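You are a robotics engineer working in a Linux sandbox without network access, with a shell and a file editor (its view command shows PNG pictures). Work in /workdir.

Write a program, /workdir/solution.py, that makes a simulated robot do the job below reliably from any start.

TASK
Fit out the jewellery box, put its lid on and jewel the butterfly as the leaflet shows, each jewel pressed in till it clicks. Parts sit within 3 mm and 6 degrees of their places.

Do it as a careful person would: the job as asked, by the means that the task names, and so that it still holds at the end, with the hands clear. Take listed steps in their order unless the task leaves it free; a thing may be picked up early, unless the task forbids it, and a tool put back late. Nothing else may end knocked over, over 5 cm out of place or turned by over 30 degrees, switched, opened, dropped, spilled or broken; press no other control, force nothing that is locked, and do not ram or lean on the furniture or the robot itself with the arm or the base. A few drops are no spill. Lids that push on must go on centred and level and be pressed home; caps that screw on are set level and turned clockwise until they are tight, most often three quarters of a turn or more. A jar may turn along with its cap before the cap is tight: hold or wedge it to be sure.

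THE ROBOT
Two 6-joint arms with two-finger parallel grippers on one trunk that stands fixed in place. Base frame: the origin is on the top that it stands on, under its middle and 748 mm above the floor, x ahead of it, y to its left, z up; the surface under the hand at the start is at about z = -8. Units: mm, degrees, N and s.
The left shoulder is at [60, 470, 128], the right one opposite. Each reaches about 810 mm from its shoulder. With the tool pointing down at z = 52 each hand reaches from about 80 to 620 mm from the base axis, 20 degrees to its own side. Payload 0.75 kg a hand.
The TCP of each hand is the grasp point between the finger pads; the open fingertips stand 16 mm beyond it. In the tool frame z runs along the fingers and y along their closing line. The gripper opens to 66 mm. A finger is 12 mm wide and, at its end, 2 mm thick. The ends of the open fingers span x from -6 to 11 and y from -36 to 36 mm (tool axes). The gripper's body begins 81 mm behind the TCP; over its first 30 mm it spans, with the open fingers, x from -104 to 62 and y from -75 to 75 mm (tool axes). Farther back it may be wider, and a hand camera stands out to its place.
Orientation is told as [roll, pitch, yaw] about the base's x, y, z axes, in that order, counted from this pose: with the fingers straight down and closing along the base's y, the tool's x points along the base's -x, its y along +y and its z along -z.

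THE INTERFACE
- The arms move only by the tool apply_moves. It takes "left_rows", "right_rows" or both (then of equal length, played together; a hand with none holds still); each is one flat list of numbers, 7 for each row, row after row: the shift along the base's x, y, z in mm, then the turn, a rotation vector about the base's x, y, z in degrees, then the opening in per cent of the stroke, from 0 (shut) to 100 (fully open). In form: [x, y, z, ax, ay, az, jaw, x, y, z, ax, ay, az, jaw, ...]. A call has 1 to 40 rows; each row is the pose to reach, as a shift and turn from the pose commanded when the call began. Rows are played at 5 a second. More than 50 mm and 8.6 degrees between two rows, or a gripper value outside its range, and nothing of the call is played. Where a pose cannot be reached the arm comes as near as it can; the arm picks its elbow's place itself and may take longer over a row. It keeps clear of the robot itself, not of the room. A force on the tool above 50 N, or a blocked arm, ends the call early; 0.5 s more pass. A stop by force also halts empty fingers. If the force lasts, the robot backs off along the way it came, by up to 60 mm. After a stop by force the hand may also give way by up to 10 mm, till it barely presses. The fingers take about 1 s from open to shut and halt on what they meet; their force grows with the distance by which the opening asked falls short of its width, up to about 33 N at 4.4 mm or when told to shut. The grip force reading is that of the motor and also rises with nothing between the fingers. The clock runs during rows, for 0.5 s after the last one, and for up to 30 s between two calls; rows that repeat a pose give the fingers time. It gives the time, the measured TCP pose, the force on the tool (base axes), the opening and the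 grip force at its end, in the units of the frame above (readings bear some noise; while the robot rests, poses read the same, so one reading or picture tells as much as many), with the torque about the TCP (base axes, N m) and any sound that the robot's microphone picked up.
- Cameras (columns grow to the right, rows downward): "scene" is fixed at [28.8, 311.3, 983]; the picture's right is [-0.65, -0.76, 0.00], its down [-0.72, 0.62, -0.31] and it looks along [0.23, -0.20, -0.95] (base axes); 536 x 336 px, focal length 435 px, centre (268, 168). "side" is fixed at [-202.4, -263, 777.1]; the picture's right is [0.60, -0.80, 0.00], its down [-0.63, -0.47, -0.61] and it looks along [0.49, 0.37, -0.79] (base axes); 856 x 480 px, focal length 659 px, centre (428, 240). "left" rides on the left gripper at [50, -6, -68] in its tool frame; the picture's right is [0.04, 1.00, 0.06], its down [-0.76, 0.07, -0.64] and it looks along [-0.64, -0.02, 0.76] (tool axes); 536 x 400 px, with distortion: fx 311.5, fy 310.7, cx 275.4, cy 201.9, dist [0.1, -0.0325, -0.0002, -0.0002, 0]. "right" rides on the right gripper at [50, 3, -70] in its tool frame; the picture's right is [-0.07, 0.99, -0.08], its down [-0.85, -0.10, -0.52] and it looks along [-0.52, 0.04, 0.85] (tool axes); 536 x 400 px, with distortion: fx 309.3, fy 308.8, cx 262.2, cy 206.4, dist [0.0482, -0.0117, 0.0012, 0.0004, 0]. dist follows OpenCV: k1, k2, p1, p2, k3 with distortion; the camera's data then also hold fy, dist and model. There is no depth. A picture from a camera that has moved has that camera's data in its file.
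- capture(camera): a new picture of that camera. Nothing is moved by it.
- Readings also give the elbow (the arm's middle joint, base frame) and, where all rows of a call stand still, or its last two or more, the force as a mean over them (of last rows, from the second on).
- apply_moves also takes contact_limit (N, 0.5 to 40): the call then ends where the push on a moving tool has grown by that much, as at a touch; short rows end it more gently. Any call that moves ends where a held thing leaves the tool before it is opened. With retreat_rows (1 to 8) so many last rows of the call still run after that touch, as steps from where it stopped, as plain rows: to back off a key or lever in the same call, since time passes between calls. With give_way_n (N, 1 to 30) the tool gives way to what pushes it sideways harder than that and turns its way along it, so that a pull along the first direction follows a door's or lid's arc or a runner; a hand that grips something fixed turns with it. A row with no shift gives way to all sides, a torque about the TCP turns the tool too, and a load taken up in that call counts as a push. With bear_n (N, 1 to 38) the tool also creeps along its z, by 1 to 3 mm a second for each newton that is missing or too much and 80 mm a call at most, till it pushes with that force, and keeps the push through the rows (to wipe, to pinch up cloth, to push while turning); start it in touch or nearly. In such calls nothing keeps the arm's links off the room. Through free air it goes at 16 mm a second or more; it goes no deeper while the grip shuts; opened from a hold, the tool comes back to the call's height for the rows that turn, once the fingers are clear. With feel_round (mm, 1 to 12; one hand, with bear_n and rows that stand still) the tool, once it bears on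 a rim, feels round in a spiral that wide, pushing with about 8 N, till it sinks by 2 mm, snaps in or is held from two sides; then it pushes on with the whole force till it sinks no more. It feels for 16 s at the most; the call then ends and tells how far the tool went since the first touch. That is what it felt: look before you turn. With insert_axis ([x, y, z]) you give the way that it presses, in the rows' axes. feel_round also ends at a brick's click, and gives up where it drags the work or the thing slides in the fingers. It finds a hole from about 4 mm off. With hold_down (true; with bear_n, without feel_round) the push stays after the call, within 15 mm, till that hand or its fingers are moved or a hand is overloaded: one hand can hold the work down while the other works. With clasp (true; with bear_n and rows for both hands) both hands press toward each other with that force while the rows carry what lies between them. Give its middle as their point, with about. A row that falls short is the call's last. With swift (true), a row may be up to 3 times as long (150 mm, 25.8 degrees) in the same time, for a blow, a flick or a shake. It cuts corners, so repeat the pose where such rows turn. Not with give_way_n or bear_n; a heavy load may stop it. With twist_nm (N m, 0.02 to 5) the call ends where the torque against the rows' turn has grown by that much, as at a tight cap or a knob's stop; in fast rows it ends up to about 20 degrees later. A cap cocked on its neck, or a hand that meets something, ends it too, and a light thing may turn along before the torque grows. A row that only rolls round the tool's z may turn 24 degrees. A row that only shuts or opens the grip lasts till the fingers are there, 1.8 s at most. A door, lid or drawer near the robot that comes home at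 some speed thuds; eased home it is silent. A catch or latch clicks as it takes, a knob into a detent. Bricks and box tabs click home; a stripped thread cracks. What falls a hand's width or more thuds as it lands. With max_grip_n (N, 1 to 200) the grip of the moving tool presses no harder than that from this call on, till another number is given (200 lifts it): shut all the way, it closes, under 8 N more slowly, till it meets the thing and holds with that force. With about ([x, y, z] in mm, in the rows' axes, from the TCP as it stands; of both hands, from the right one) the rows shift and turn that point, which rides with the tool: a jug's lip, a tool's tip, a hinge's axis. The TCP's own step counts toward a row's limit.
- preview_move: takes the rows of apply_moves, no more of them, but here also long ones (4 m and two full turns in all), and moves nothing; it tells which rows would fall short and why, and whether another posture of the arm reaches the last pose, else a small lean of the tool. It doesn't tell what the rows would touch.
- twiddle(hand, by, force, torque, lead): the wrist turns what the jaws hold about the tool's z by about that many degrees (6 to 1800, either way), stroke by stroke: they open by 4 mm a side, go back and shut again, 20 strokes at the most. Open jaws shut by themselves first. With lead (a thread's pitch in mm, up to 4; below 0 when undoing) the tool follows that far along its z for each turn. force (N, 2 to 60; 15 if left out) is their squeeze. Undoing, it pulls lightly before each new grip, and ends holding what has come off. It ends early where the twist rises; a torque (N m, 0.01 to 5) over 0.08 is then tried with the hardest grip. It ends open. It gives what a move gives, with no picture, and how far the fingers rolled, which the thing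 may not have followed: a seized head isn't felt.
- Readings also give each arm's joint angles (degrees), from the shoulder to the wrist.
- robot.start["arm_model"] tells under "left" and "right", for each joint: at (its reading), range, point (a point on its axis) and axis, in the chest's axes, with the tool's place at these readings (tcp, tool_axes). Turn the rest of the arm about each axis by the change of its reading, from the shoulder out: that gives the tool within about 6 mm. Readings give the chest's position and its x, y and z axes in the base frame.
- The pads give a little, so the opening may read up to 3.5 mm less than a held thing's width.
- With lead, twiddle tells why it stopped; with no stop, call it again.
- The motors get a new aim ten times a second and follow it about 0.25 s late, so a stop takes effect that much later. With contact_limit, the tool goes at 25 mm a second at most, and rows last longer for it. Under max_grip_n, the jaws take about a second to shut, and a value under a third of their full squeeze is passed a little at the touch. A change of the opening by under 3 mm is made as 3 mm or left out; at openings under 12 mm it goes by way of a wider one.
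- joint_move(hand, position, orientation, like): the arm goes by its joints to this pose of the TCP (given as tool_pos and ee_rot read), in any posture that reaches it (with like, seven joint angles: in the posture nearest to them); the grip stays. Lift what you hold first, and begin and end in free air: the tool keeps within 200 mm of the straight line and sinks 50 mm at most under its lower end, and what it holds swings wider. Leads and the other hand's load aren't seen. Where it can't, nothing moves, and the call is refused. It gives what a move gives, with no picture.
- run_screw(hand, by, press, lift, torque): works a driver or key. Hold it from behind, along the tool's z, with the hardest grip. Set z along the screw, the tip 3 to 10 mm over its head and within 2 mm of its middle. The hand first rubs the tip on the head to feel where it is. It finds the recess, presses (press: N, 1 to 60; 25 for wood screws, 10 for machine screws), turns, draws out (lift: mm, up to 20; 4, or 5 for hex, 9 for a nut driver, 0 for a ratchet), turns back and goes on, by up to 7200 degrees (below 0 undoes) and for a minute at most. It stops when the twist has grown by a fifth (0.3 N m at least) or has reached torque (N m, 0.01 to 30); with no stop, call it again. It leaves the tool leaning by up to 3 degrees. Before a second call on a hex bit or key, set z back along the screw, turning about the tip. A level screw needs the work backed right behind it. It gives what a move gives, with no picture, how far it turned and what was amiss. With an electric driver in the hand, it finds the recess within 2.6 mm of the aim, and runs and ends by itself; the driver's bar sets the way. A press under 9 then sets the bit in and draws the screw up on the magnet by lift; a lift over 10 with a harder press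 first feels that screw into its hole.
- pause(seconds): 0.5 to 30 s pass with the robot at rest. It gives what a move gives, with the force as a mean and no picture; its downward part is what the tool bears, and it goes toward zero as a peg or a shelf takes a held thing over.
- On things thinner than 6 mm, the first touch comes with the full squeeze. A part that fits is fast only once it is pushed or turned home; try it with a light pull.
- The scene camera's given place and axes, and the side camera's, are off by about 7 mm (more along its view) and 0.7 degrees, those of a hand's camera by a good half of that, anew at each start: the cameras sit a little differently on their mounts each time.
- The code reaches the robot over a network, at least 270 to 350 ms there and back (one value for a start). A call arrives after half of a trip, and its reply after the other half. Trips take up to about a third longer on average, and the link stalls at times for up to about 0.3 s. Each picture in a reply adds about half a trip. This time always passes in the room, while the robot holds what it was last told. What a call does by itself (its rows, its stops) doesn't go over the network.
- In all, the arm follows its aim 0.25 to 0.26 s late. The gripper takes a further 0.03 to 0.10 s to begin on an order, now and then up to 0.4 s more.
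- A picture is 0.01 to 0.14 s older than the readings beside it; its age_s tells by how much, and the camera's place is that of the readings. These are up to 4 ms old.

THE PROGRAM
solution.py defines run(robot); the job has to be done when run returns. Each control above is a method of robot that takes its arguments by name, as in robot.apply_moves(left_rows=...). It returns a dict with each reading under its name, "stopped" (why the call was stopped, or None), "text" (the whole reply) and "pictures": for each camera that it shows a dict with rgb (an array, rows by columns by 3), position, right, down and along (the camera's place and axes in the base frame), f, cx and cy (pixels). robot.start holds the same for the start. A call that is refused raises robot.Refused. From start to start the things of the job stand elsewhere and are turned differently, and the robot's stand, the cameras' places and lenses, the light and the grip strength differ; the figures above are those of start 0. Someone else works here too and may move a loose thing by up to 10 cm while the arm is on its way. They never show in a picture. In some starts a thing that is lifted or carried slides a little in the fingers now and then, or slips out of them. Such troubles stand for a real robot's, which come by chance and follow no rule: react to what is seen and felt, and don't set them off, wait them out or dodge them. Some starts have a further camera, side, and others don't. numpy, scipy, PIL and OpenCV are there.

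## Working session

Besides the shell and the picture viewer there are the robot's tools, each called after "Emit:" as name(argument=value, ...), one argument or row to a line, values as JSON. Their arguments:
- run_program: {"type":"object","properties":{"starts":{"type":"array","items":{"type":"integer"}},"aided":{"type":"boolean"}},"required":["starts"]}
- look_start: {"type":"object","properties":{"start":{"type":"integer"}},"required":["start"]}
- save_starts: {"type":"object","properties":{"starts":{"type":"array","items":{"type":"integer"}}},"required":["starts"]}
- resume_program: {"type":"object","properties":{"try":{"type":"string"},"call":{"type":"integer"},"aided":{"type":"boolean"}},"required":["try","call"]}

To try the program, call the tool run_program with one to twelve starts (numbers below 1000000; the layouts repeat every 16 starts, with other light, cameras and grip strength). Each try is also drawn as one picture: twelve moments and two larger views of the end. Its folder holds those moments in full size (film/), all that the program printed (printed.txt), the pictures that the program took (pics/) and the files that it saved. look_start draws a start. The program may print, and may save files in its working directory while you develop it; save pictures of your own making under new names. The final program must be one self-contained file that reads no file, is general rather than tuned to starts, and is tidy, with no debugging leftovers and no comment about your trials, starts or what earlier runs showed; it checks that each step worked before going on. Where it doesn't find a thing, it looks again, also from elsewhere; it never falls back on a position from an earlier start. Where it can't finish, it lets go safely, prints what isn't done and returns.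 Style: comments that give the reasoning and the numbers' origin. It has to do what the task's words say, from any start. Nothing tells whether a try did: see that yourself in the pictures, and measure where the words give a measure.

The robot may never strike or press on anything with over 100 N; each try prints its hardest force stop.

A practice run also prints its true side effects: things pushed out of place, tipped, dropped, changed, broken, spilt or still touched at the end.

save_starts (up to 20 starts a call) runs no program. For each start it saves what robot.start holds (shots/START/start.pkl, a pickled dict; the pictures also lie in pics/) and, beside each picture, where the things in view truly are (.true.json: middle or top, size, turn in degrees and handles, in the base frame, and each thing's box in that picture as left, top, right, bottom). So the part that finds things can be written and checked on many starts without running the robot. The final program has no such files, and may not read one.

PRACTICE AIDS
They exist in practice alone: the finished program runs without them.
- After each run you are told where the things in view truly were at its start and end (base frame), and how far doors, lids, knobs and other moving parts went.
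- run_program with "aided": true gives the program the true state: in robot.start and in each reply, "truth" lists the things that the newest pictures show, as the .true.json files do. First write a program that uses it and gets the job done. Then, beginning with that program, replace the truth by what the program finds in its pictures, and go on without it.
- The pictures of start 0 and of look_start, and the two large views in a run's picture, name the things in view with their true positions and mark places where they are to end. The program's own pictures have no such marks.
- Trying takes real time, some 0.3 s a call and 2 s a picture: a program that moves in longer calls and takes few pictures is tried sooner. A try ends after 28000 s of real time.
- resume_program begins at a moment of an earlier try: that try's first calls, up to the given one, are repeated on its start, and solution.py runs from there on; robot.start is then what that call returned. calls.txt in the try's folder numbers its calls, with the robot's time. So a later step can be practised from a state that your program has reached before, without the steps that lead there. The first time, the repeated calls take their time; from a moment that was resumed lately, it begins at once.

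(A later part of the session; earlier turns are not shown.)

```bash
cd /workdir && wc -l src/* && cat src/10_geometry* src/20_arm*
```

```text
  115 src/10_geometry.py
  257 src/20_arm.py
  325 src/30_view.py
  136 src/40_shapes.py
  334 src/45_things.py
  238 src/50_bench.py
  158 src/60_stock.py
   78 src/70_plan.py
  243 src/80_fit.py
 1884 total
import copy
import itertools
from collections import namedtuple
from functools import partial

import cv2
import numpy as np
from scipy.interpolate import CubicSpline
from scipy.linalg import block_diag
from scipy.optimize import least_squares
from scipy.spatial.transform import Rotation

# ---------------------------------------------------------------------------------------------
# Geometry. Lengths are in mm and angles in degrees; a pose is a 4 x 4 matrix.
# ---------------------------------------------------------------------------------------------

X, Y, Z = np.eye(3)


def unit(v):
    v = np.asarray(v, float)
    return v / np.maximum(np.linalg.norm(v, axis=-1, keepdims=True), 1e-9)


def norm(v):
    return np.linalg.norm(v, axis=-1)


def blend(a, b, share):
    return a + (b - a) * share


def wrap(angle, period=360.0):
    return (angle + period / 2) % period - period / 2


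def rot_y(angle):
    c, s = np.cos(np.radians(angle)), np.sin(np.radians(angle))
    return np.array([[c, 0, s], [0, 1, 0], [-s, 0, c]])


def rot_z(angle):
    c, s = np.cos(np.radians(angle)), np.sin(np.radians(angle))
    return np.array([[c, -s, 0], [s, c, 0], [0, 0, 1]])


def rot(vector):
    return cv2.Rodrigues(np.radians(np.asarray(vector, float)))[0]


def rot_vector(R):
    return Rotation.from_matrix(R).as_rotvec(degrees=True)


def pose(position=(0, 0, 0), R=np.eye(3)):
    T = np.eye(4)
    T[:3, :3], T[:3, 3] = R, position
    return T


def inverse(T):
    return pose(-T[:3, :3].T @ T[:3, 3], T[:3, :3].T)


def apply(T, points):
    return np.asarray(points, float) @ T[:3, :3].T + T[:3, 3]


def shifted(T, shift):
    return pose(T[:3, 3] + shift, T[:3, :3])


def twist_pose(twist):
    """The pose for a shift and a rotation vector, six numbers."""
    return pose(twist[:3], rot(twist[3:]))


def pose_twist(T):
    return np.r_[T[:3, 3], rot_vector(T[:3, :3])]


def heading(vector):
    return np.degrees(np.arctan2(vector[1], vector[0]))


def angle_between(a, b):
    return np.degrees(np.arccos(np.clip(unit(a) @ unit(b), -1, 1)))


def grid(xs, ys, zs=(0,)):
    return np.array(list(itertools.product(xs, ys, zs)), float)


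def bounds(points, margin=0.0):
    return np.array([points.min(0) - margin, points.max(0) + margin])


def ring(radius, count, z=0.0):
    a = np.arange(count) * 2 * np.pi / count
    return np.c_[radius * np.cos(a), radius * np.sin(a), np.full(count, z)]


def helix(top, bottom, radius):
    """Points that circle on their way down: a turn for every 4 mm, in eight steps."""
    heights = np.arange(top, bottom, -0.5)
    return np.resize(ring(radius, 8), (len(heights), 3)) + np.outer(heights, Z)


def tilt(T):
    return angle_between(T[:3, 2], Z)


def level(T):
    """The pose, set upright by the shortest turn."""
    return pose(T[:3, 3], rot(unit(np.cross(T[:3, 2] + 1e-6 * X, Z)) * tilt(T)) @ T[:3, :3])

# ---------------------------------------------------------------------------------------------
# The arms.
# ---------------------------------------------------------------------------------------------

class Trouble(Exception):
    """A step went wrong. Whoever catches this looks again and starts the step afresh."""


FINGERS_DOWN = np.diag([-1.0, 1.0, -1.0])
STROKE = 66.0
JOINTS = [0, 1, 3, 4, 5, 6]              # the third of the seven joint readings is a dummy
ELBOW_BEND = 11.23                       # the upper arm leans forward by this at zero (from arm_model)
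# From stepping each joint to and fro: its stiffness in N m per degree, and how far friction holds it off its
# command when it bears no load. The arm sags as if this weight (N) hung on its fingertips.
STIFFNESS = np.array([1.5, 3.2, 3.8, 1.5, 1.5, 0.2])
PLAY = np.array([0.15, 0.1, 0.15, 0.15, 0.27, 0.15])
WEIGHT = 7.0
NEAREST = 170.0                          # any nearer to its own shoulder, the hand would meet the arm's base
TIP = np.array([2.0, 0.0, 16.0])         # between the very ends of the fingers (tool frame)
# The gripper's rails, the bracket on one side of them and the camera on the other.
HAND_POINTS = np.vstack([grid((-35, 35), (-75, -35, 0, 35, 75), (-70,)), grid((-104, -70), (-30, 30), (-81, -140)),
                         grid((40, 70), (-20, 20), (-55,))])


class Arm:
    """One arm: its kinematics, its errors, and moves that make up for its friction."""

    def __init__(self, robot, name):
        self.robot, self.name = robot, name
        model = robot.start["arm_model"][name]
        points = np.array(model["point"])
        self.side = np.sign(model["axis"][0][2])                 # the left arm is the mirror image
        self.shoulder = points[1] + robot.start["chest position"]
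        self.upper, self.fore = norm(points[3] - points[1]), norm(points[5] - points[3])
        self.hand = norm(model["tcp"] - points[5])
        self.limits = np.array(model["range"])[JOINTS]
        self.errors = np.zeros(18)       # zero errors of the joints, twist of the shoulder, twist of the hand
        self.learnt = np.zeros((2, 6))   # further lag of each joint going up and going down
        self.opening = STROKE
        self.load = self.grasp = self.hold = None    # the part in the fingers, and its pose in the tool's frame
        self.clicks = 0
        self.read(robot.start)
        self.aim, self.aim_known = self.command(self.q, 0), False
        self.mount = inverse(self.chain(self.q)[0]) @ View(robot.start["pictures"][name]).pose

    def chain(self, q):
        """The tool's pose as the motors tell it, with a point on each joint's axis and that axis."""
        waist = rot_z(self.side * q[0])
        elbow = self.shoulder + (waist @ rot_y(q[1] + ELBOW_BEND))[:, 2] * self.upper
        fore = waist @ rot_y(q[1] + q[2]) @ rot_z(self.side * q[3])
        wrist = elbow + fore[:, 2] * self.fore
        tool = fore @ rot_y(q[4]) @ rot_z(self.side * q[5])
        axes = [self.side * Z, waist[:, 1], waist[:, 1], self.side * fore[:, 2], fore[:, 1], self.side * tool[:, 2]]
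        return pose(wrist + tool[:, 2] * self.hand, tool), [self.shoulder] * 2 + [elbow] + [wrist] * 3, axes

    def unchain(self, T, least_bend=0.0):
        """The joints for such a pose, elbow up and wrist bent down. Out of reach, it comes as near as it can."""
        wrist = T[:3, 3] - T[:3, 2] * self.hand - self.shoulder
        cosine = np.clip((wrist @ wrist - self.upper ** 2 - self.fore ** 2) / (2 * self.upper * self.fore), -1, 1)
        bend = max(np.arccos(cosine), np.radians(least_bend))
        lean = np.arctan2(norm(wrist[:2]), wrist[2]) - np.arctan2(self.fore * np.sin(bend),
                                                                 self.upper + self.fore * cosine)
        M = (rot_z(heading(wrist)) @ rot_y(np.degrees(lean + bend))).T @ T[:3, :3]
        return np.array([self.side * heading(wrist), np.degrees(lean) - ELBOW_BEND, np.degrees(bend) + ELBOW_BEND,
                         self.side * heading(M[:, 2]), angle_between(M[:, 2], Z),
                         self.side * heading((-M[2, 0], M[2, 1]))])

    def tool(self, q=None, errors=None):
        """Where the fingers truly are at these joint readings."""
        errors = self.errors if errors is None else errors
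        T = shifted(self.chain((self.q if q is None else q) + errors[:6])[0], -self.shoulder)
        return shifted(twist_pose(errors[6:12]) @ T @ twist_pose(errors[12:]), self.shoulder)

    def joints_for(self, T):
        zeros, base, hand = self.errors.reshape(3, 6)
        T = inverse(twist_pose(base)) @ shifted(T, -self.shoulder) @ inverse(twist_pose(hand))
        return self.unchain(shifted(T, self.shoulder), least_bend=12) - zeros

    def margin(self, T):
        """By how many degrees this pose is clear of the joints' limits; below zero it is out of reach."""
        q = self.joints_for(T)
        own_base = (norm((T[:3, 3] - self.shoulder)[:2]) - NEAREST) / 3
        # A nearly straight elbow or wrist makes small moves of the tool into large ones of the joints.
        return min((q - self.limits[:, 0]).min() - 2, (self.limits[:, 1] - q).min() - 2,
                   q[2] - ELBOW_BEND - 22, q[4] - 20, own_base)

    def read(self, reply):
        turn = Rotation.from_euler("xyz", reply[self.name + "_ee_rot"], degrees=True).as_matrix()
        self.q = self.unchain(pose(reply[self.name + "_tool_pos"], turn @ FINGERS_DOWN))
        self.gap = reply[self.name + "_finger_gap"]
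        self.push = reply[self.name + "_wrist_force"][2]
        self.reply = reply

    def lowest(self, T):
        """The height of the lowest point of the hand, and of what it holds, at this pose."""
        held = [apply(self.hold, self.load.hull)] if self.load else []
        return apply(T, np.vstack([TIP, HAND_POINTS] + held))[:, 2].min()

    def rehome(self, T):
        """Go to a pose in free air by an absolute command, so that the commanded pose is known."""
        self.aim = self.command(self.joints_for(T), 0)
        T = self.chain(self.aim)[0]
        turn = Rotation.from_matrix(T[:3, :3] @ FINGERS_DOWN).as_euler("xyz", degrees=True)
        self.read(self.robot.joint_move(hand=self.name, position=T[:3, 3].tolist(), orientation=turn.tolist(),
                                        like=np.insert(self.aim, 2, 0).tolist()))
        self.aim_known = True

    def play(self, aims, **options):
        """Command these joint angles one after the other, a row each (more where a step is too long)."""
        steps, ahead = [self.aim], list(aims)[::-1]
        while ahead:
            twist = pose_twist(inverse(self.chain(steps[-1])[0]) @ self.chain(ahead[-1])[0])
            if norm(twist[:3]) > 48 or norm(twist[3:]) > 8.3:
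                ahead.append((steps[-1] + ahead[-1]) / 2)
            else:
                steps.append(ahead.pop())
        for first in range(1, len(steps), 40):
            start, rows = self.chain(self.aim)[0], []
            for aim in steps[first:first + 40]:
                T = self.chain(aim)[0]
                rows += [*(T - start)[:3, 3], *rot_vector(T[:3, :3] @ start[:3, :3].T), 100 * self.opening / STROKE]
            reply = self.robot.apply_moves(**{self.name + "_rows": [float(v) for v in rows]}, **options)
            self.read(reply)
            self.aim = aim
            self.clicks += sum("snap" in line or "click" in line
                               for line in reply["text"].splitlines() if "heard" in line)
            if reply["stopped"] or "out of reach" in reply["text"]:
                self.aim, self.aim_known = self.q, False
                raise Trouble(f"the {self.name} arm fell short: {reply['stopped'] or 'out of reach'}")

    def command(self, q, way):
        """What to command for the joints to come to these angles, each going its way (+1, -1, or 0 if unknown)."""
        sag = self.yielding(-WEIGHT * Z, q)
        return q - sag + way * (PLAY + 0.6 * np.abs(sag)) - np.abs(way) * np.where(way > 0, *self.learnt)

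    def follow(self, path, learn=True):
        """Lead the joints along a path. In free air, what each then falls short by is made up for next time."""
        anchor, way, aims = self.q, np.zeros(6), [self.aim]
        for q in path:
            going = (np.abs(q - anchor) > 0.1) | ((q - anchor) * way > 0)
            way, anchor = np.where(going, np.sign(q - anchor), way), np.where(going, q, anchor)
            aims.append(np.where(going, self.command(q, way), aims[-1]))
        self.play(aims[1:] + aims[-1:])
        if learn:
            self.learnt += 0.35 * np.clip(self.q - path[-1], -0.4, 0.4) * [way > 0, way < 0]
            self.learnt = self.learnt.clip(-0.6, 0.6)

    def swing(self, *poses):
        """Long moves through free air, slowing at the end. Shoulder and elbow flatten the other joints' arc."""
        def reaches(q):
            T, points, _ = self.chain(q)
            return ([T[:3, 3], points[-1]] - self.shoulder) @ rot_z(self.side * q[0]) @ X

        path = [self.q]
        for T in poses:
            first, last = path[-1], self.joints_for(T)
            start, end = self.tool(first), self.tool(last)
            count = round(max(norm((end - start)[:3, 3]) / 38, norm(last - first) / 9) + 0.45)
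            for share in np.arange(1, count) / count:
                q, straight = blend(first, last, share), blend(start, end, share)[:3, 3] - self.shoulder
                # Neither fingers nor wrist come nearer to the arm's base than they are at the ends.
                wanted = np.minimum(reaches(first), reaches(last)).clip((norm(straight[:2]), 0))
                for _ in range(2):
                    shift = rot_z(self.side * q[0]) @ X * (wanted - reaches(q)).max()
                    shift[2] = blend(self.lowest(start), self.lowest(end), share) - self.lowest(self.tool(q))
                    _, shoulder, elbow, *_ = self.unchain(shifted(self.chain(q)[0], shift), least_bend=12) - q
                    q = q + (0, shoulder, elbow, 0, -(shoulder + elbow) * np.cos(np.radians(q[3])), 0)
                path.append(q.clip(*(self.limits + (2, -2)).T))
            path += [last] * (count > 0)
        if len(path) > 1:
            self.follow(path[1:-1] + [blend(*path[-2:], 0.75), path[-1]])

    def glide(self, *poses, step=12.0, learn=True):
        """Straight moves of up to so many mm a row. They end slowly, since the joints overshoot a quick stop."""
        path, left = [], 0.0
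        for start, end in list(zip((self.tool(), *poses), poses))[::-1]:
            twist = pose_twist(inverse(start) @ end)
            length = rest = max(norm(twist[:3]), 2 * norm(twist[3:]), 0.1)
            while rest > 0:
                path.append(self.joints_for(start @ twist_pose(twist * rest / length)))
                stride = min(step, 1.4 + 0.3 * left)
                rest, left = rest - stride, left + stride
        self.follow(path[::-1], learn)

    def settle(self, T, within=0.7):
        """Get onto a pose. Tiny steps only make the joints stick and slip, so each try is a new, steady run-up."""
        goal = self.joints_for(T)
        for _ in range(6):
            miss = apply(T, TIP) - apply(self.tool(), TIP)
            twisted = abs(pose_twist(inverse(self.tool()) @ T)[5]) > 0.7 * within
            if norm(miss * (1, 1, 0.4)) < within and not twisted:
                return
            aside = abs(np.cross(unit(T[:3, 3] - self.shoulder), miss)[2]) > 0.6 * within
            run_up = self.joints_for(shifted(T, Z * 7)) - goal + np.array([0.8, 0, 0, -1.4, 0, 0]) * aside
            run_up[5] += 1.4 * (aside or twisted)
            self.follow([goal + run_up * share for share in (0.6, 1, 1, 0.8, 0.6, 0.4, 0.2, 0)])

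    def over(self, T):
        """How high the tool is over a pose."""
        return self.tool()[2, 3] - T[2, 3]

    def lower(self, T, least=-4.0):
        """Go down toward a pose, 3 mm at a time, till the tool trails as if something bore it with 4 N."""
        height, give = self.over(T), self.over(self.tool(self.q + self.yielding(-4 * Z, self.q)))
        while least < self.over(T) < height + give:
            height = min(height, self.over(T)) - 3
            self.glide(shifted(T, Z * height), step=2, learn=False)

    def bear(self, force):
        """Push straight down with about this force (N), by leading each joint by as much as it gives under it."""
        aim = self.command(self.q, 0) + self.yielding(-Z * force, self.q)
        self.play([(self.aim + aim) / 2, aim, aim])

    def jaws(self, opening, **options):
        self.opening = min(opening, STROKE)
        self.play([self.aim] * 2, **options)

    def yielding(self, force, q):
        """How far the joints give way to a force on the fingertips."""
        T, points, axes = self.chain(q + self.errors[:6])
        return np.cross(axes, apply(T, TIP) - points) @ force / 1000 / STIFFNESS

    def look(self):
        view = View(self.robot.capture(camera=self.name)["pictures"][self.name])
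        view.arm, view.q, view.gap = self, self.q, self.gap
        self.register(view)
        if self.load:
            self.load.pose = self.tool() @ self.hold
        return view

    def register(self, view):
        """Give a picture of this hand its true pose, and blank the fingers out."""
        view.pose = self.tool(view.q) @ self.mount
        view.free[:] = 1
        # Behind the outline a finger swells into its carriage, which fills the picture's corner.
        outline = np.vstack([(24, 90, -38), (22, 40, -38), FINGER, (-32, 8, -64), (-32, 150, -64)]) + Y * view.gap / 2
        for points in (outline, outline * MIRROR_Y):
            chain = line_edges(points, spacing=1.0, closed=True)[0]
            pixels = view.pixels(apply(inverse(self.mount), chain)).round().astype(np.int32)
            cv2.fillPoly(view.free, [pixels], 0)
            cv2.polylines(view.free, [pixels], True, 0, 5)

    def fit_mount(self, views):
        """Find the camera's true place on the hand from the fingers' outline; it errs most along its view."""
        targets = [(view, lambda eye, gap=view.gap: finger_edges(gap),
                    lambda twist: inverse(self.mount @ twist_pose(twist))) for view in views]
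        for view in views:
            view.free[:] = 1
        spread = np.diag([3, 3, 6, 0.3, 0.3, 0.3]) ** 2
        best = max((fit_edges(targets, spread, (32, 16, 8, 4, 2), np.r_[start, 0, 0, 0])
                    for start in grid((-3, 3), (0,), (-10, 0, 10))), key=lambda fit: fit.found)
        if best.share < 0.6:
            raise Trouble(f"the {self.name} camera does not see its fingers")
        self.mount = self.mount @ twist_pose(best.values)
        for view in views:
            self.register(view)
```

```bash
cd /workdir && cat src/30_view* src/40_shapes*
```

```text
# ---------------------------------------------------------------------------------------------
# Pictures, and fitting the edges of a known shape to them.
# ---------------------------------------------------------------------------------------------

# Kinds of edge, and the mix of red, green and blue that shows each.
ANY, BRIGHTER, REDDER, PINK, PURPLE, BLUE, TEAL = range(7)
CONTRASTS = np.array([[0, 0, 0], [0.33, 0.33, 0.33], [0.9, -0.7, 0],
                      [0.89, -1.34, 0.45], [0.5, -1.37, 0.87], [-0.64, -0.13, 0.77], [-1, 1, 0]], np.float32)
# The stones' hues as the cameras see them: log(red / green) + i log(blue / green).
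HUES = {PINK: 0.52 + 0.26j, PURPLE: 0.35 + 0.6j, BLUE: -0.29 + 0.35j, TEAL: -0.75 + 0.02j}


class View:
    """A picture with its lens, and the best guess of where the camera was."""

    def __init__(self, picture):
        self.rgb = np.asarray(picture["rgb"], np.float32)
        self.focal = np.array([picture["f"], picture.get("fy", picture["f"])])
        # The given centre counts from the picture's corner, OpenCV from the first pixel's middle.
        self.centre = np.array([picture["cx"], picture["cy"]]) - 0.5
        self.dist = np.array(picture.get("dist", np.zeros(5)), float)
        axes = np.array([picture["right"], picture["down"], picture["along"]]).T
        self.pose = pose(picture["position"], Rotation.from_matrix(axes).as_matrix())
        self.free = np.ones(self.rgb.shape[:2], np.uint8)      # 0 where the hand hides the room

    def pixels(self, points):
        """Where points of the camera's frame appear; those far out of sight land off the picture."""
        depth = np.maximum(points[..., 2], 1.0)
        x, y = points[..., 0] / depth, points[..., 1] / depth
        k1, k2, p1, p2 = self.dist[:4]
        r2 = np.minimum(x * x + y * y, 2.0)
        bend = 1 + k1 * r2 + k2 * r2 * r2 + 2 * np.clip(p1 * y + p2 * x, -0.05, 0.05)
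        return np.stack([x * bend + p2 * r2, y * bend + p1 * r2], -1) * self.focal + self.centre

    def trace(self, T, points, directions):
        """The pixels of edge points of a shape at this pose in the camera's frame, and the normals to their left."""
        pixels = self.pixels(apply(T, points))
        return pixels, unit(self.pixels(apply(T, points + 0.1 * directions)) - pixels)[:, ::-1] * [1, -1]

    def project(self, points):
        return self.pixels(apply(inverse(self.pose), points))

    def shows(self, pixels):
        return sample(self.free, pixels, cv2.INTER_NEAREST) > 0

    def without(self, things):
        """The same view with these things blanked out."""
        view = copy.copy(self)
        view.free = self.free.copy()
        for thing in things:
            outline = cv2.convexHull(self.project(apply(thing.pose, thing.hull)).clip(-9999, 9999).astype(np.int32))
            cv2.fillConvexPoly(view.free, outline, 0)
            cv2.polylines(view.free, [outline], True, 0, 3)
        return view


def sample(image, pixels, how=cv2.INTER_LINEAR):
    """The image's values at an array of pixel positions; 0 outside it."""
    where = np.asarray(pixels, np.float32)
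    shape = where.shape[:-1] + image.shape[2:]
    if where.size == 0:
        return np.zeros(shape, image.dtype)
    where = np.clip(where, -99, 9999).reshape(len(where) if where.ndim > 2 else 1, -1, 2)
    return cv2.remap(image, where, None, how).reshape(shape)


def tint(rgb, colour):
    """From 0 to 1, how well pixels have a jewel's colour; for ANY, the grey of its metal."""
    light = np.log(rgb + 20)
    hue = light[..., 0] - light[..., 1] + 1j * (light[..., 2] - light[..., 1])
    if colour == ANY:
        return np.clip(1.2 - np.abs(hue - 0.02 - 0.05j) / 0.22, 0, 1)
    return np.clip((hue / HUES[colour]).real - 1.3 * np.abs((hue / HUES[colour]).imag), 0, 1)


def clear_step(rgb, kind):
    """How large a step has to be to count as clear: dark wood shows only faint ones, and hues go by ratios."""
    return np.where(kind >= PINK, (rgb + 20) / 8, np.sqrt(rgb.mean(-1, keepdims=True) + 20))


def slopes(rgb, seen, kind, blur):
    """A map of the steps: vectors of a length up to 1, across each. Where it may go either way, angles count twice."""
    rgb = cv2.GaussianBlur(rgb, (0, 0), 0.8)
    slope = cv2.Sobel(rgb, -1, 1, 0, scale=0.25) + 1j * cv2.Sobel(rgb, -1, 0, 1, scale=0.25)
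    slope /= clear_step(rgb, kind)
    slope = (slope ** 2).mean(2) if kind == ANY else slope @ CONTRASTS[kind]
    slope *= cv2.erode(seen.astype(np.uint8), np.ones((7, 7))) / (np.abs(slope) + 0.7)
    return cv2.GaussianBlur(np.dstack([slope.real, slope.imag]).astype(np.float32), (0, 0), blur)


def wanted_slopes(normals, signs):
    """What that map has to show at edges with these normals."""
    way = normals @ [1, 1j]
    way = np.where(signs == ANY, way ** 2, way * np.sign(signs))
    return np.c_[way.real, way.imag].astype(np.float32)


def edge_candidates(view, pixels, normals, signs, reach):
    """The steps in colour along each normal: (offsets in pixels, strengths from 0 to 1).

    A sign tells what has to rise along the normal (or, with a minus, to fall).
    """
    offsets = np.arange(-reach - 1.5, reach + 1.6, 0.5)
    line = pixels[:, None] + offsets[:, None] * normals[:, None]
    beside = normals[:, None, ::-1] * [1, -1]
    profile = sum(sample(view.rgb, line + k * beside, cv2.INTER_CUBIC) for k in (-1, 0, 1)) / 3
    step = profile[:, 3:] - profile[:, :-3]
    step /= clear_step(cv2.blur(profile, (15, 1))[:, 1:-2].clip(0), np.abs(signs)[:, None, None])
    size = np.einsum("nkc,nc->nk", step, CONTRASTS[np.abs(signs)] * np.sign(signs)[:, None])
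    size = np.where(signs[:, None] == ANY, norm(step) / np.sqrt(3), size)
    seen = view.shows(line)
    before, here, after = size[:, :-2], size[:, 1:-1], size[:, 2:]
    peak = (here > before) & (here >= after) & (here > 0.25) & seen[:, :-5] & seen[:, 5:]
    fine = 0.25 * (before - after) / np.minimum(before - 2 * here + after, -1e-6)
    strength = np.where(peak, here ** 2 / (here ** 2 + 1.0), 0)
    best = np.argsort(-strength, axis=1)[:, :5]
    return (np.take_along_axis(offsets[2:-3] + 0.25 + fine * peak, best, 1),
            np.take_along_axis(strength, best, 1))


class Fit:
    """What fit_edges found: the values, and the number and the share of edges seen."""

    def __init__(self, values, found, sought):
        self.values, self.found = values, found
        self.share = found / max(sought, 1)


def fit_edges(targets, covariance, reaches, start=None):
    """Adjust some values till the edges of shapes fall on steps in the pictures.

    A target is (view, edges, place): place(values) is the shape's pose in the camera's frame, and
    edges(eye) gives the points, directions and signs of the edges that an eye at that point of the
    shape's frame sees. The values are expected near zero, with that covariance. Every point is drawn
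    to all steps near it, softly; the reach (pixels) and the softness shrink from round to round.
    """
    prior = np.linalg.inv(covariance)
    count = len(prior)
    values = np.zeros(count) if start is None else np.array(start, float)
    for reach in reaches:
        rows, offsets, strengths = [], [], []
        for view, edges, place in targets:
            T = place(values)
            points, directions, signs = edges(inverse(T)[:3, 3])
            pixels, normals = view.trace(T, points, directions)
            keep = view.shows(pixels - 2 * normals) & view.shows(pixels + 2 * normals)
            if keep.sum() < 3:
                continue
            points, pixels, normals = points[keep], pixels[keep], normals[keep]
            moves = [view.pixels(apply(place(values + 0.01 * e), points)) - pixels for e in np.eye(count)]
            rows.append(np.einsum("kni,ni->nk", np.array(moves), normals) / 0.01)
            offset, strength = edge_candidates(view, pixels, normals, signs[keep], reach)
            offsets.append(offset)
            strengths.append(strength)
        if not rows:
            return Fit(values, 0, 0)
        rows, offsets, strengths = np.vstack(rows), np.vstack(offsets), np.vstack(strengths)
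        change = np.zeros(count)
        for softness in np.geomspace(reach / 2, reach / 4, 8):
            miss = offsets - (rows @ change)[:, None]
            pull = strengths * np.exp(-0.5 * (miss / softness) ** 2)
            pull /= pull.sum(1, keepdims=True) + 0.3
            # Neighbouring points err together, so each counts as if it were a pixel or more off.
            pull /= max(softness, 1.0) ** 2
            information = rows.T @ (rows * pull.sum(1, keepdims=True))
            change = np.linalg.solve(information + prior, rows.T @ (pull * offsets).sum(1) - prior @ values)
        values = values + change
    hits = (np.abs(offsets - (rows @ change)[:, None]) < 1.0) & (strengths > 0.1)
    return Fit(values, hits.any(1).sum(), len(rows))


def line_edges(corners, sign=ANY, spacing=4.0, closed=False):
    """Edge points along a chain of corners. The sign tells what is more on the left of the way, as it is seen."""
    corners = np.array(corners, float)
    sides = np.diff(np.vstack([corners, corners[:closed]]), axis=0)
    ends = np.round(np.cumsum(norm(sides)) / spacing).astype(int)
    counts = np.diff(ends, prepend=0)
    side = np.repeat(np.arange(len(sides)), counts)
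    shares = 1 - (ends[side] - np.arange(len(side)) - 0.5) / counts[side]
    return corners[side] + sides[side] * shares[:, None], unit(sides)[side], np.full(len(side), sign)


def rectangle_edges(half_x, half_y, z, sign=ANY, spacing=4.0):
    corners = [(half_x, half_y, z), (-half_x, half_y, z), (-half_x, -half_y, z), (half_x, -half_y, z)]
    return line_edges(corners, sign, spacing, closed=True)


def circle_edges(centre, radius, count, sign=ANY):
    spokes = ring(1, count)
    return np.asarray(centre) + radius * spokes, np.cross(Z, spokes), np.full(count, sign)


def join(*edges):
    return tuple(np.concatenate(part) for part in zip(*edges))


def select(edges, keep):
    return tuple(part[keep] for part in edges)


def unhidden(edges, eye, blocks):
    """Those edge points that no block (lowest corner, highest corner) hides from the eye."""
    points = edges[0]
    ray = eye - points + 1e-9
    keep = np.ones(len(points), bool)
    for low, high in blocks:
        a, b = (np.add(low, 0.1) - points) / ray, (np.add(high, -0.1) - points) / ray
        keep &= np.minimum(a, b).max(1).clip(0) > np.maximum(a, b).min(1)
    return select(edges, keep)


class Outline:
    """The outline of a convex body, given by points on it, as an eye sees it."""

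    def __init__(self, points, eye):
        right = unit(np.cross(Z + 1e-4 * X, eye))
        self.eye, self.axes = eye, np.c_[right, np.cross(unit(eye), right), -unit(eye)]
        self.corners = points[cv2.convexHull(self.flat(points).astype(np.float32), returnPoints=False)[:, 0]]

    def flat(self, points):
        seen = (points - self.eye) @ self.axes
        return seen[:, :2] / seen[:, 2:] * norm(self.eye)

    def edges(self, sign, spacing):
        return line_edges(self.corners, sign, spacing, closed=True)

    def covers(self, edges):
        corners = self.flat(self.corners)
        inward = unit(np.roll(corners, -1, 0) - corners)[:, ::-1] * [-1, 1]
        return (self.flat(edges[0]) @ inward.T - (corners * inward).sum(1) > -0.01).all(1)


def level_grid(middle, cell, count):
    steps = (np.arange(count) - (count - 1) / 2) * cell
    return np.stack(np.broadcast_arrays(steps[:, None], steps, 0), -1) + middle


def top_down(view, places):
    """The picture as it lies on a grid of places, and which of them are seen."""
    pixels = view.project(places)
    return sample(view.rgb, pixels), view.shows(pixels)


def spots(flat, places, colour, largest):
    """(strength, place) of the lone spots of a colour, up to a width, that top-down pictures agree on."""
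    def disc(width):
        return cv2.getStructuringElement(cv2.MORPH_ELLIPSE, (int(width / cell) | 1,) * 2)

    cell, total = places[1, 0, 0] - places[0, 0, 0], 0
    for rgb, seen in flat:
        # Closing fills in glints and grooves, the small opening wipes out lines, the large one is the background.
        tinted = cv2.morphologyEx(np.float32(tint(rgb, colour) * seen), cv2.MORPH_CLOSE, disc(6))
        behind = cv2.dilate(cv2.erode(np.where(seen, tinted, 1), disc(largest)) * seen, disc(largest))
        total = total + (cv2.morphologyEx(tinted, cv2.MORPH_OPEN, disc(10 if colour == ANY else 2)) - behind).clip(0)
    mean = cv2.GaussianBlur(np.float32(total / (sum(seen for _, seen in flat) + 0.5)), (0, 0), largest / 8 / cell)
    peaks = np.argwhere((mean == cv2.dilate(mean, disc(0.8 * largest))) & (mean > 0.06))
    around = sample(mean, peaks[:, None, ::-1] + ring(0.62 * largest / cell, 24)[:, :2])
    return [(mean[i, j] - np.sort(rim)[-2], places[i, j]) for (i, j), rim in zip(peaks, around)]


def scan(views, edges, middle, radius, yaws, cell, count=3):
    """The best few level poses of a shape around a point, by how well its level edges meet steps.

    Gives (score, pose) pairs. The shape's origin stays at the point's height.
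    """
    points, directions, signs = select(edges, np.abs(edges[1][:, 2]) < 0.01)
    half, rim = int(radius / cell), int(norm(points[:, :2]).max() / cell) + 2
    size, width = 2 * (half + rim) + 1, 2 * half + 1
    fields = {}
    for z, kind in set(zip(points[:, 2], np.abs(signs))):
        flat = [top_down(view, level_grid(middle + Z * z, cell / 2, 2 * size)) for view in views]
        field = sum(slopes(rgb, seen, kind, 1.2) for rgb, seen in flat) / (sum(seen for _, seen in flat) + 1)[..., None]
        fields[z, kind] = cv2.split(cv2.resize(field.astype(np.float32), (size, size), interpolation=cv2.INTER_AREA))
    scores = np.zeros((len(yaws), width, width), np.float32)
    for score, yaw in zip(scores, yaws):
        corners = (points @ rot_z(yaw).T / cell).round().astype(int) + rim
        wanted = wanted_slopes((directions @ rot_z(yaw + 90).T)[:, [1, 0]], signs)
        for (i, j, _), z, sign, weights in zip(corners, points[:, 2], signs, wanted):
            for weight, field in zip(weights, fields[z, abs(sign)]):
                score += weight * field[i:i + width, j:j + width]
    scores /= len(points)
    found = []
    for _ in range(count):
        k, i, j = np.unravel_index(scores.argmax(), scores.shape)
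        found.append((scores[k, i, j], pose(np.add(middle, ((i - half) * cell, (j - half) * cell, 0)), rot_z(yaws[k]))))
        scores[max(k - 3, 0):k + 4, max(i - 3, 0):i + 4, max(j - 3, 0):j + 4] = -1
    return found


def match(views, edges, turns, places, blur):
    """For a small shape that may lie any way up: each turn at its best place, the best first."""
    middle, scores = places.mean(0), np.zeros((len(turns), len(places)))
    for view in views:
        fields, shifts = {}, (view.project(places) - view.project(middle))[:, None]
        for score, R in zip(scores, turns):
            T = inverse(view.pose) @ pose(middle, R)
            points, directions, signs = edges(inverse(T)[:3, 3])
            pixels, normals = view.trace(T, points, directions)
            wanted = wanted_slopes(normals, signs)
            for kind in set(np.abs(signs)):
                if kind not in fields:
                    fields[kind] = slopes(view.rgb, view.free, kind, blur * view.focal[0] / norm(T[:3, 3]))
                these = np.abs(signs) == kind
                score += np.einsum("pek,ek->p", sample(fields[kind], pixels[these] + shifts), wanted[these])
            score -= 0.1 * view.shows(pixels).sum()            # or else the turn with the most edges wins
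    return [pose(places[scores[k].argmax()], turns[k]) for k in np.argsort(-scores.max(1))]


def fit_pose(views, edges, T, spread, reaches, starts=((0, 0, 0),), axes=np.eye(4)):
    """Refine a shape's pose. Spread: how far it may be off along and about these axes (a pose in its own frame).

    The arm bends a little with its posture, so the pictures before the last may each be off by a millimetre.
    """
    def place(k, values):
        slip = values[6 + 2 * k:][:2] if k < len(views) - 1 else (0, 0)
        return shifted(seen[k] @ twist_pose(values[:6]) @ back, (*slip, 0))

    seen, back = [inverse(view.pose) @ T @ axes for view in views], inverse(axes)
    targets = [(view, edges, partial(place, k)) for k, view in enumerate(views)]
    covariance = np.diag(np.r_[spread, np.full(2 * len(views) - 2, 0.5)] ** 2)
    fit = max((fit_edges(targets, covariance, reaches, np.r_[start, np.zeros(len(covariance) - len(start))])
               for start in starts), key=lambda fit: fit.found)
    fit.pose = T @ axes @ twist_pose(fit.values[:6]) @ back
    return fit

# ---------------------------------------------------------------------------------------------
# The kit. Its sizes are measured from rectified hand-camera pictures of the parts.
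# ---------------------------------------------------------------------------------------------

# Box: origin under its middle, x along it, the clasp toward -y. Pairs of ribs form 5 mm slots.
BOX_X, BOX_Y, BOX_TOP, WALL, FLOOR, SLOT_X = 90.0, 65.0, 50.0, 9.0, 10.0, 28.7
INNER_X, INNER_Y = BOX_X - WALL, BOX_Y - WALL
BOX_BLOCKS = [((-BOX_X, -BOX_Y, 0), (BOX_X, -INNER_Y, BOX_TOP)), ((-BOX_X, INNER_Y, 0), (BOX_X, BOX_Y, BOX_TOP)),
              ((-BOX_X, -BOX_Y, 0), (-INNER_X, BOX_Y, BOX_TOP)), ((INNER_X, -BOX_Y, 0), (BOX_X, BOX_Y, BOX_TOP)),
              ((-BOX_X, -BOX_Y, 0), (BOX_X, BOX_Y, FLOOR))]

# Lid: origin in the middle of the wings' face, the head toward +y. The body is its handle.
LID_HOLES = np.array([(side * x, y, 0) for x, y in ((30, 20), (26, -16), (58, 10), (62, 38), (50, -34))
                      for side in (1, -1)], float)
HOLE_RADIUS = 3.55
LID_FACE, LID_ON_BOX = 16.5, 60.5        # the face's height when the lid lies on the table, and on the box
HANDLE_BLOCK = ((-9, -36, 0), (9, 30, 23))
# A right wing: a point inside it, and the outline's distance from there at every 10 degrees.
WINGS = [((46, 26), [36.7, 38.3, 40.7, 44.0, 47.2, 45.6, 40.0, 35.3, 31.9, 29.5, 27.7, 26.5,
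                     25.8, 25.5, 25.9, 26.9, 28.4, 30.4, 33.0, 36.0, 38.2, 41.5, 40.6, 35.8,
                     31.2, 28.9, 27.8, 27.6, 28.4, 30.1, 32.8, 35.0, 36.0, 35.7, 35.5, 35.9]),
         ((39, -27), [31.9, 30.7, 29.7, 28.1, 26.5, 24.8, 23.6, 23.1, 23.1, 23.7, 25.0, 27.2,
                      31.7, 36.1, 37.7, 33.4, 30.8, 29.4, 26.7, 24.5, 22.7, 21.7, 21.1, 21.2,
                      21.7, 22.9, 24.5, 26.5, 29.0, 31.6, 34.6, 36.4, 36.4, 35.9, 35.1, 33.6])]

# Board on which the parts come: origin under its middle; it has loose holes for the jewels' pegs.
BOARD_X, BOARD_Y, BOARD_TOP = 102.0, 92.0, 11.0
BOARD_HOLES = grid((-84, -42, 0, 42, 84), (-72, -30), (BOARD_TOP,))

# Outline of the +y finger as its camera sees it (tool frame, jaws shut): back, tip, inner edge.
FINGER = np.array([(17.8, 25.5, -37.8), (7.0, 1.5, 16.1), (6.9, 0.1, 16.1), (-2.9, 0, 15.85), (-24.7, 6.1, -44.1)])
MIRROR_X, MIRROR_Y = np.array([-1, 1, 1]), np.array([1, -1, 1])


def with_mirror_image(edges, mirror):
    return join(edges, (edges[0] * mirror, -edges[1] * mirror, edges[2]))


def finger_edges(gap):
    return with_mirror_image(line_edges(FINGER + Y * gap / 2, -BRIGHTER, 1.5), MIRROR_Y)


def box_edges(eye):
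    # The box's edges are rounded off, so they show a little inside its true size. The rim is seen against the
    # box's own darker side where that shows, else against the mat.
    points, directions, _ = rectangle_edges(BOX_X - 0.15, BOX_Y - 0.15, BOX_TOP)
    outward = np.cross(directions, Z)
    side_shows = ((eye - points) * outward).sum(1) > 0
    edges = [(points - 0.4 * outward * side_shows[:, None], directions, np.where(side_shows, BRIGHTER, REDDER)),
             rectangle_edges(INNER_X + 0.2, INNER_Y + 0.2, BOX_TOP),
             rectangle_edges(INNER_X + 0.2, INNER_Y + 0.2, FLOOR + 0.3, BRIGHTER),
             rectangle_edges(BOX_X - 0.4, BOX_Y - 0.4, 1.8, REDDER, 8)]
    edges += [line_edges([corner, corner + Z * BOX_TOP])
              for corner in grid((-1, 1), (-1, 1)) * (BOX_X - 0.4, BOX_Y - 0.4, 0)]
    return unhidden(join(*edges), eye, [(np.add(low, 0.6), np.add(high, -0.6)) for low, high in BOX_BLOCKS])


def wing_edges():
    edges = []
    for middle, radii in WINGS:
        outline = CubicSpline(np.arange(37) * 10, radii + radii[:1], bc_type="periodic")
        points = ring(1, 72) * outline(np.arange(72) * 5)[:, None] + (*middle, 0)
        directions = unit(np.roll(points, -1, 0) - np.roll(points, 1, 0))
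        # Close to the body the wings run into each other and have no outline.
        keep = (points[:, 0] > 13) & ((np.abs(points[:, 1]) > 5) | (points[:, 0] > 44))
        edges.append(select((points, directions, np.full(72, BRIGHTER)), keep))
    return with_mirror_image(join(*edges), MIRROR_X)


BUTTERFLY = join(wing_edges(), *[circle_edges(hole, HOLE_RADIUS, 12, -BRIGHTER) for hole in LID_HOLES])


def lid_edges(eye):
    return unhidden(BUTTERFLY, eye, [HANDLE_BLOCK])


def board_edges(eye):
    return join(rectangle_edges(BOARD_X, BOARD_Y, BOARD_TOP),
                *[circle_edges(hole, HOLE_RADIUS, 12, -BRIGHTER) for hole in BOARD_HOLES])


# The loose parts have their origins in their middles.
DIVIDER_HALF, DIVIDER_TOP = 2.0, 14.0
PAD_HALVES = np.array([22.5, 25.0, 15.5])
PAD_BLOCK = grid((-22.5, 22.5), (-24.5, 24.5), (-15.5, 4.5))
BALL = np.vstack([ring(np.cos(a), 16, np.sin(a)) for a in np.radians([0, 22, 45, 68, 90])])
PAD_ROLLS = [np.vstack([BALL * 5.8 + corner for corner in grid((-16.5, 16.5), (y - 2.6, y + 2.6), (8.5,))])
             for y in (-16.7, 0, 16.7)]
# A jewel's origin is in the middle of its metal bezel; the peg is under that and the coloured crown on top.
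BEZEL, PEG_RADIUS, PEG_END = 4.5, 3.0, 10.5
SMALL, LARGE = 9.0, 12.0


def divider_edges(half):
    """The light top face of a divider; that of the long one is parted by its notches."""
    notches = np.add.outer((-SLOT_X, SLOT_X), (-3.8, 3.8)).ravel() if half > 70 else []
    edges = []
    for a, b in np.reshape([-half, *notches, half], (-1, 2)):
        corners = np.array([(a, -1, 1), (b, -1, 1), (b, 1, 1), (a, 1, 1), (a, -1, 1)]) * (1, DIVIDER_HALF, DIVIDER_TOP)
        # Only the short ends tell where it is along its length, so their points lie closer.
        edges += [line_edges(corners[k:k + 2], BRIGHTER, 0.7 if k % 2 else 4) for k in range(4)]
    return join(*edges)


def pad_edges(eye, in_cell=False):
    """The pad's purple outline, and its rolls, which are lighter than their grooves and than the gaps in its cell."""
    block = Outline(PAD_BLOCK, eye)
    rolls = [Outline(points, eye) for points in sorted(PAD_ROLLS, key=lambda points: norm(points.mean(0) - eye))]
    rim = block.edges(PURPLE, 2.5)
    edges = [] if in_cell else [select(rim, ~np.any([roll.covers(rim) for roll in rolls], 0))]
    for k, roll in enumerate(rolls):
        rim = roll.edges(PURPLE, 2.5)
        inner = np.any([other.covers(rim) for other in [block] + rolls[k + 1:]], 0) | in_cell
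        rim[2][inner] = BRIGHTER
        hidden = [nearer.covers(rim) for nearer in rolls[:k]] + [inner & (eye[2] < 0.3 * norm(eye))]
        edges.append(select(rim, ~np.any(hidden, 0)))
    return join(*edges)


def jewel_edges(radius, colour, eye):
    stone, foot = radius - 1.1, 0.96 * radius
    crown = Outline(np.vstack([ring(stone, 32, BEZEL), ring(0.8 * stone, 16, BEZEL + 0.32 * radius),
                               ring(0.42 * stone, 8, BEZEL + 0.44 * radius)]), eye)
    bezel = Outline(np.vstack([ring(radius, 32, BEZEL), ring(foot, 32, -BEZEL)]), eye)
    peg = Outline(np.vstack([ring(PEG_RADIUS, 16, -BEZEL), ring(PEG_RADIUS, 16, 1.4 - PEG_END),
                             ring(PEG_RADIUS - 1, 8, 0.4 - PEG_END)]), eye)
    top, middle, bottom = crown.edges(colour, 1.2), bezel.edges(ANY, 2.2), peg.edges(ANY, 1.8)
    if eye[2] > BEZEL:
        # Close to the bright rim, the bezel's own faint outline would be taken for it.
        by_rim = Outline(ring(radius + 1.5, 16, BEZEL), eye).covers(middle)
        return join(top, select(middle, ~by_rim), select(bottom, ~bezel.covers(bottom)))
    girdle = circle_edges(Z * BEZEL, radius, 48, colour)
    back = line_edges(ring(foot, 32, -BEZEL)[::-1], ANY, 1.4, closed=True)
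    return join(select(top, ~bezel.covers(top)), select(girdle, crown.covers(girdle) & (girdle[0] @ (eye * [1, 1, 0]) > 0)),
                select(middle, np.abs(middle[0][:, 2]) < BEZEL - 0.1), select(back, ~peg.covers(back)), bottom)
```

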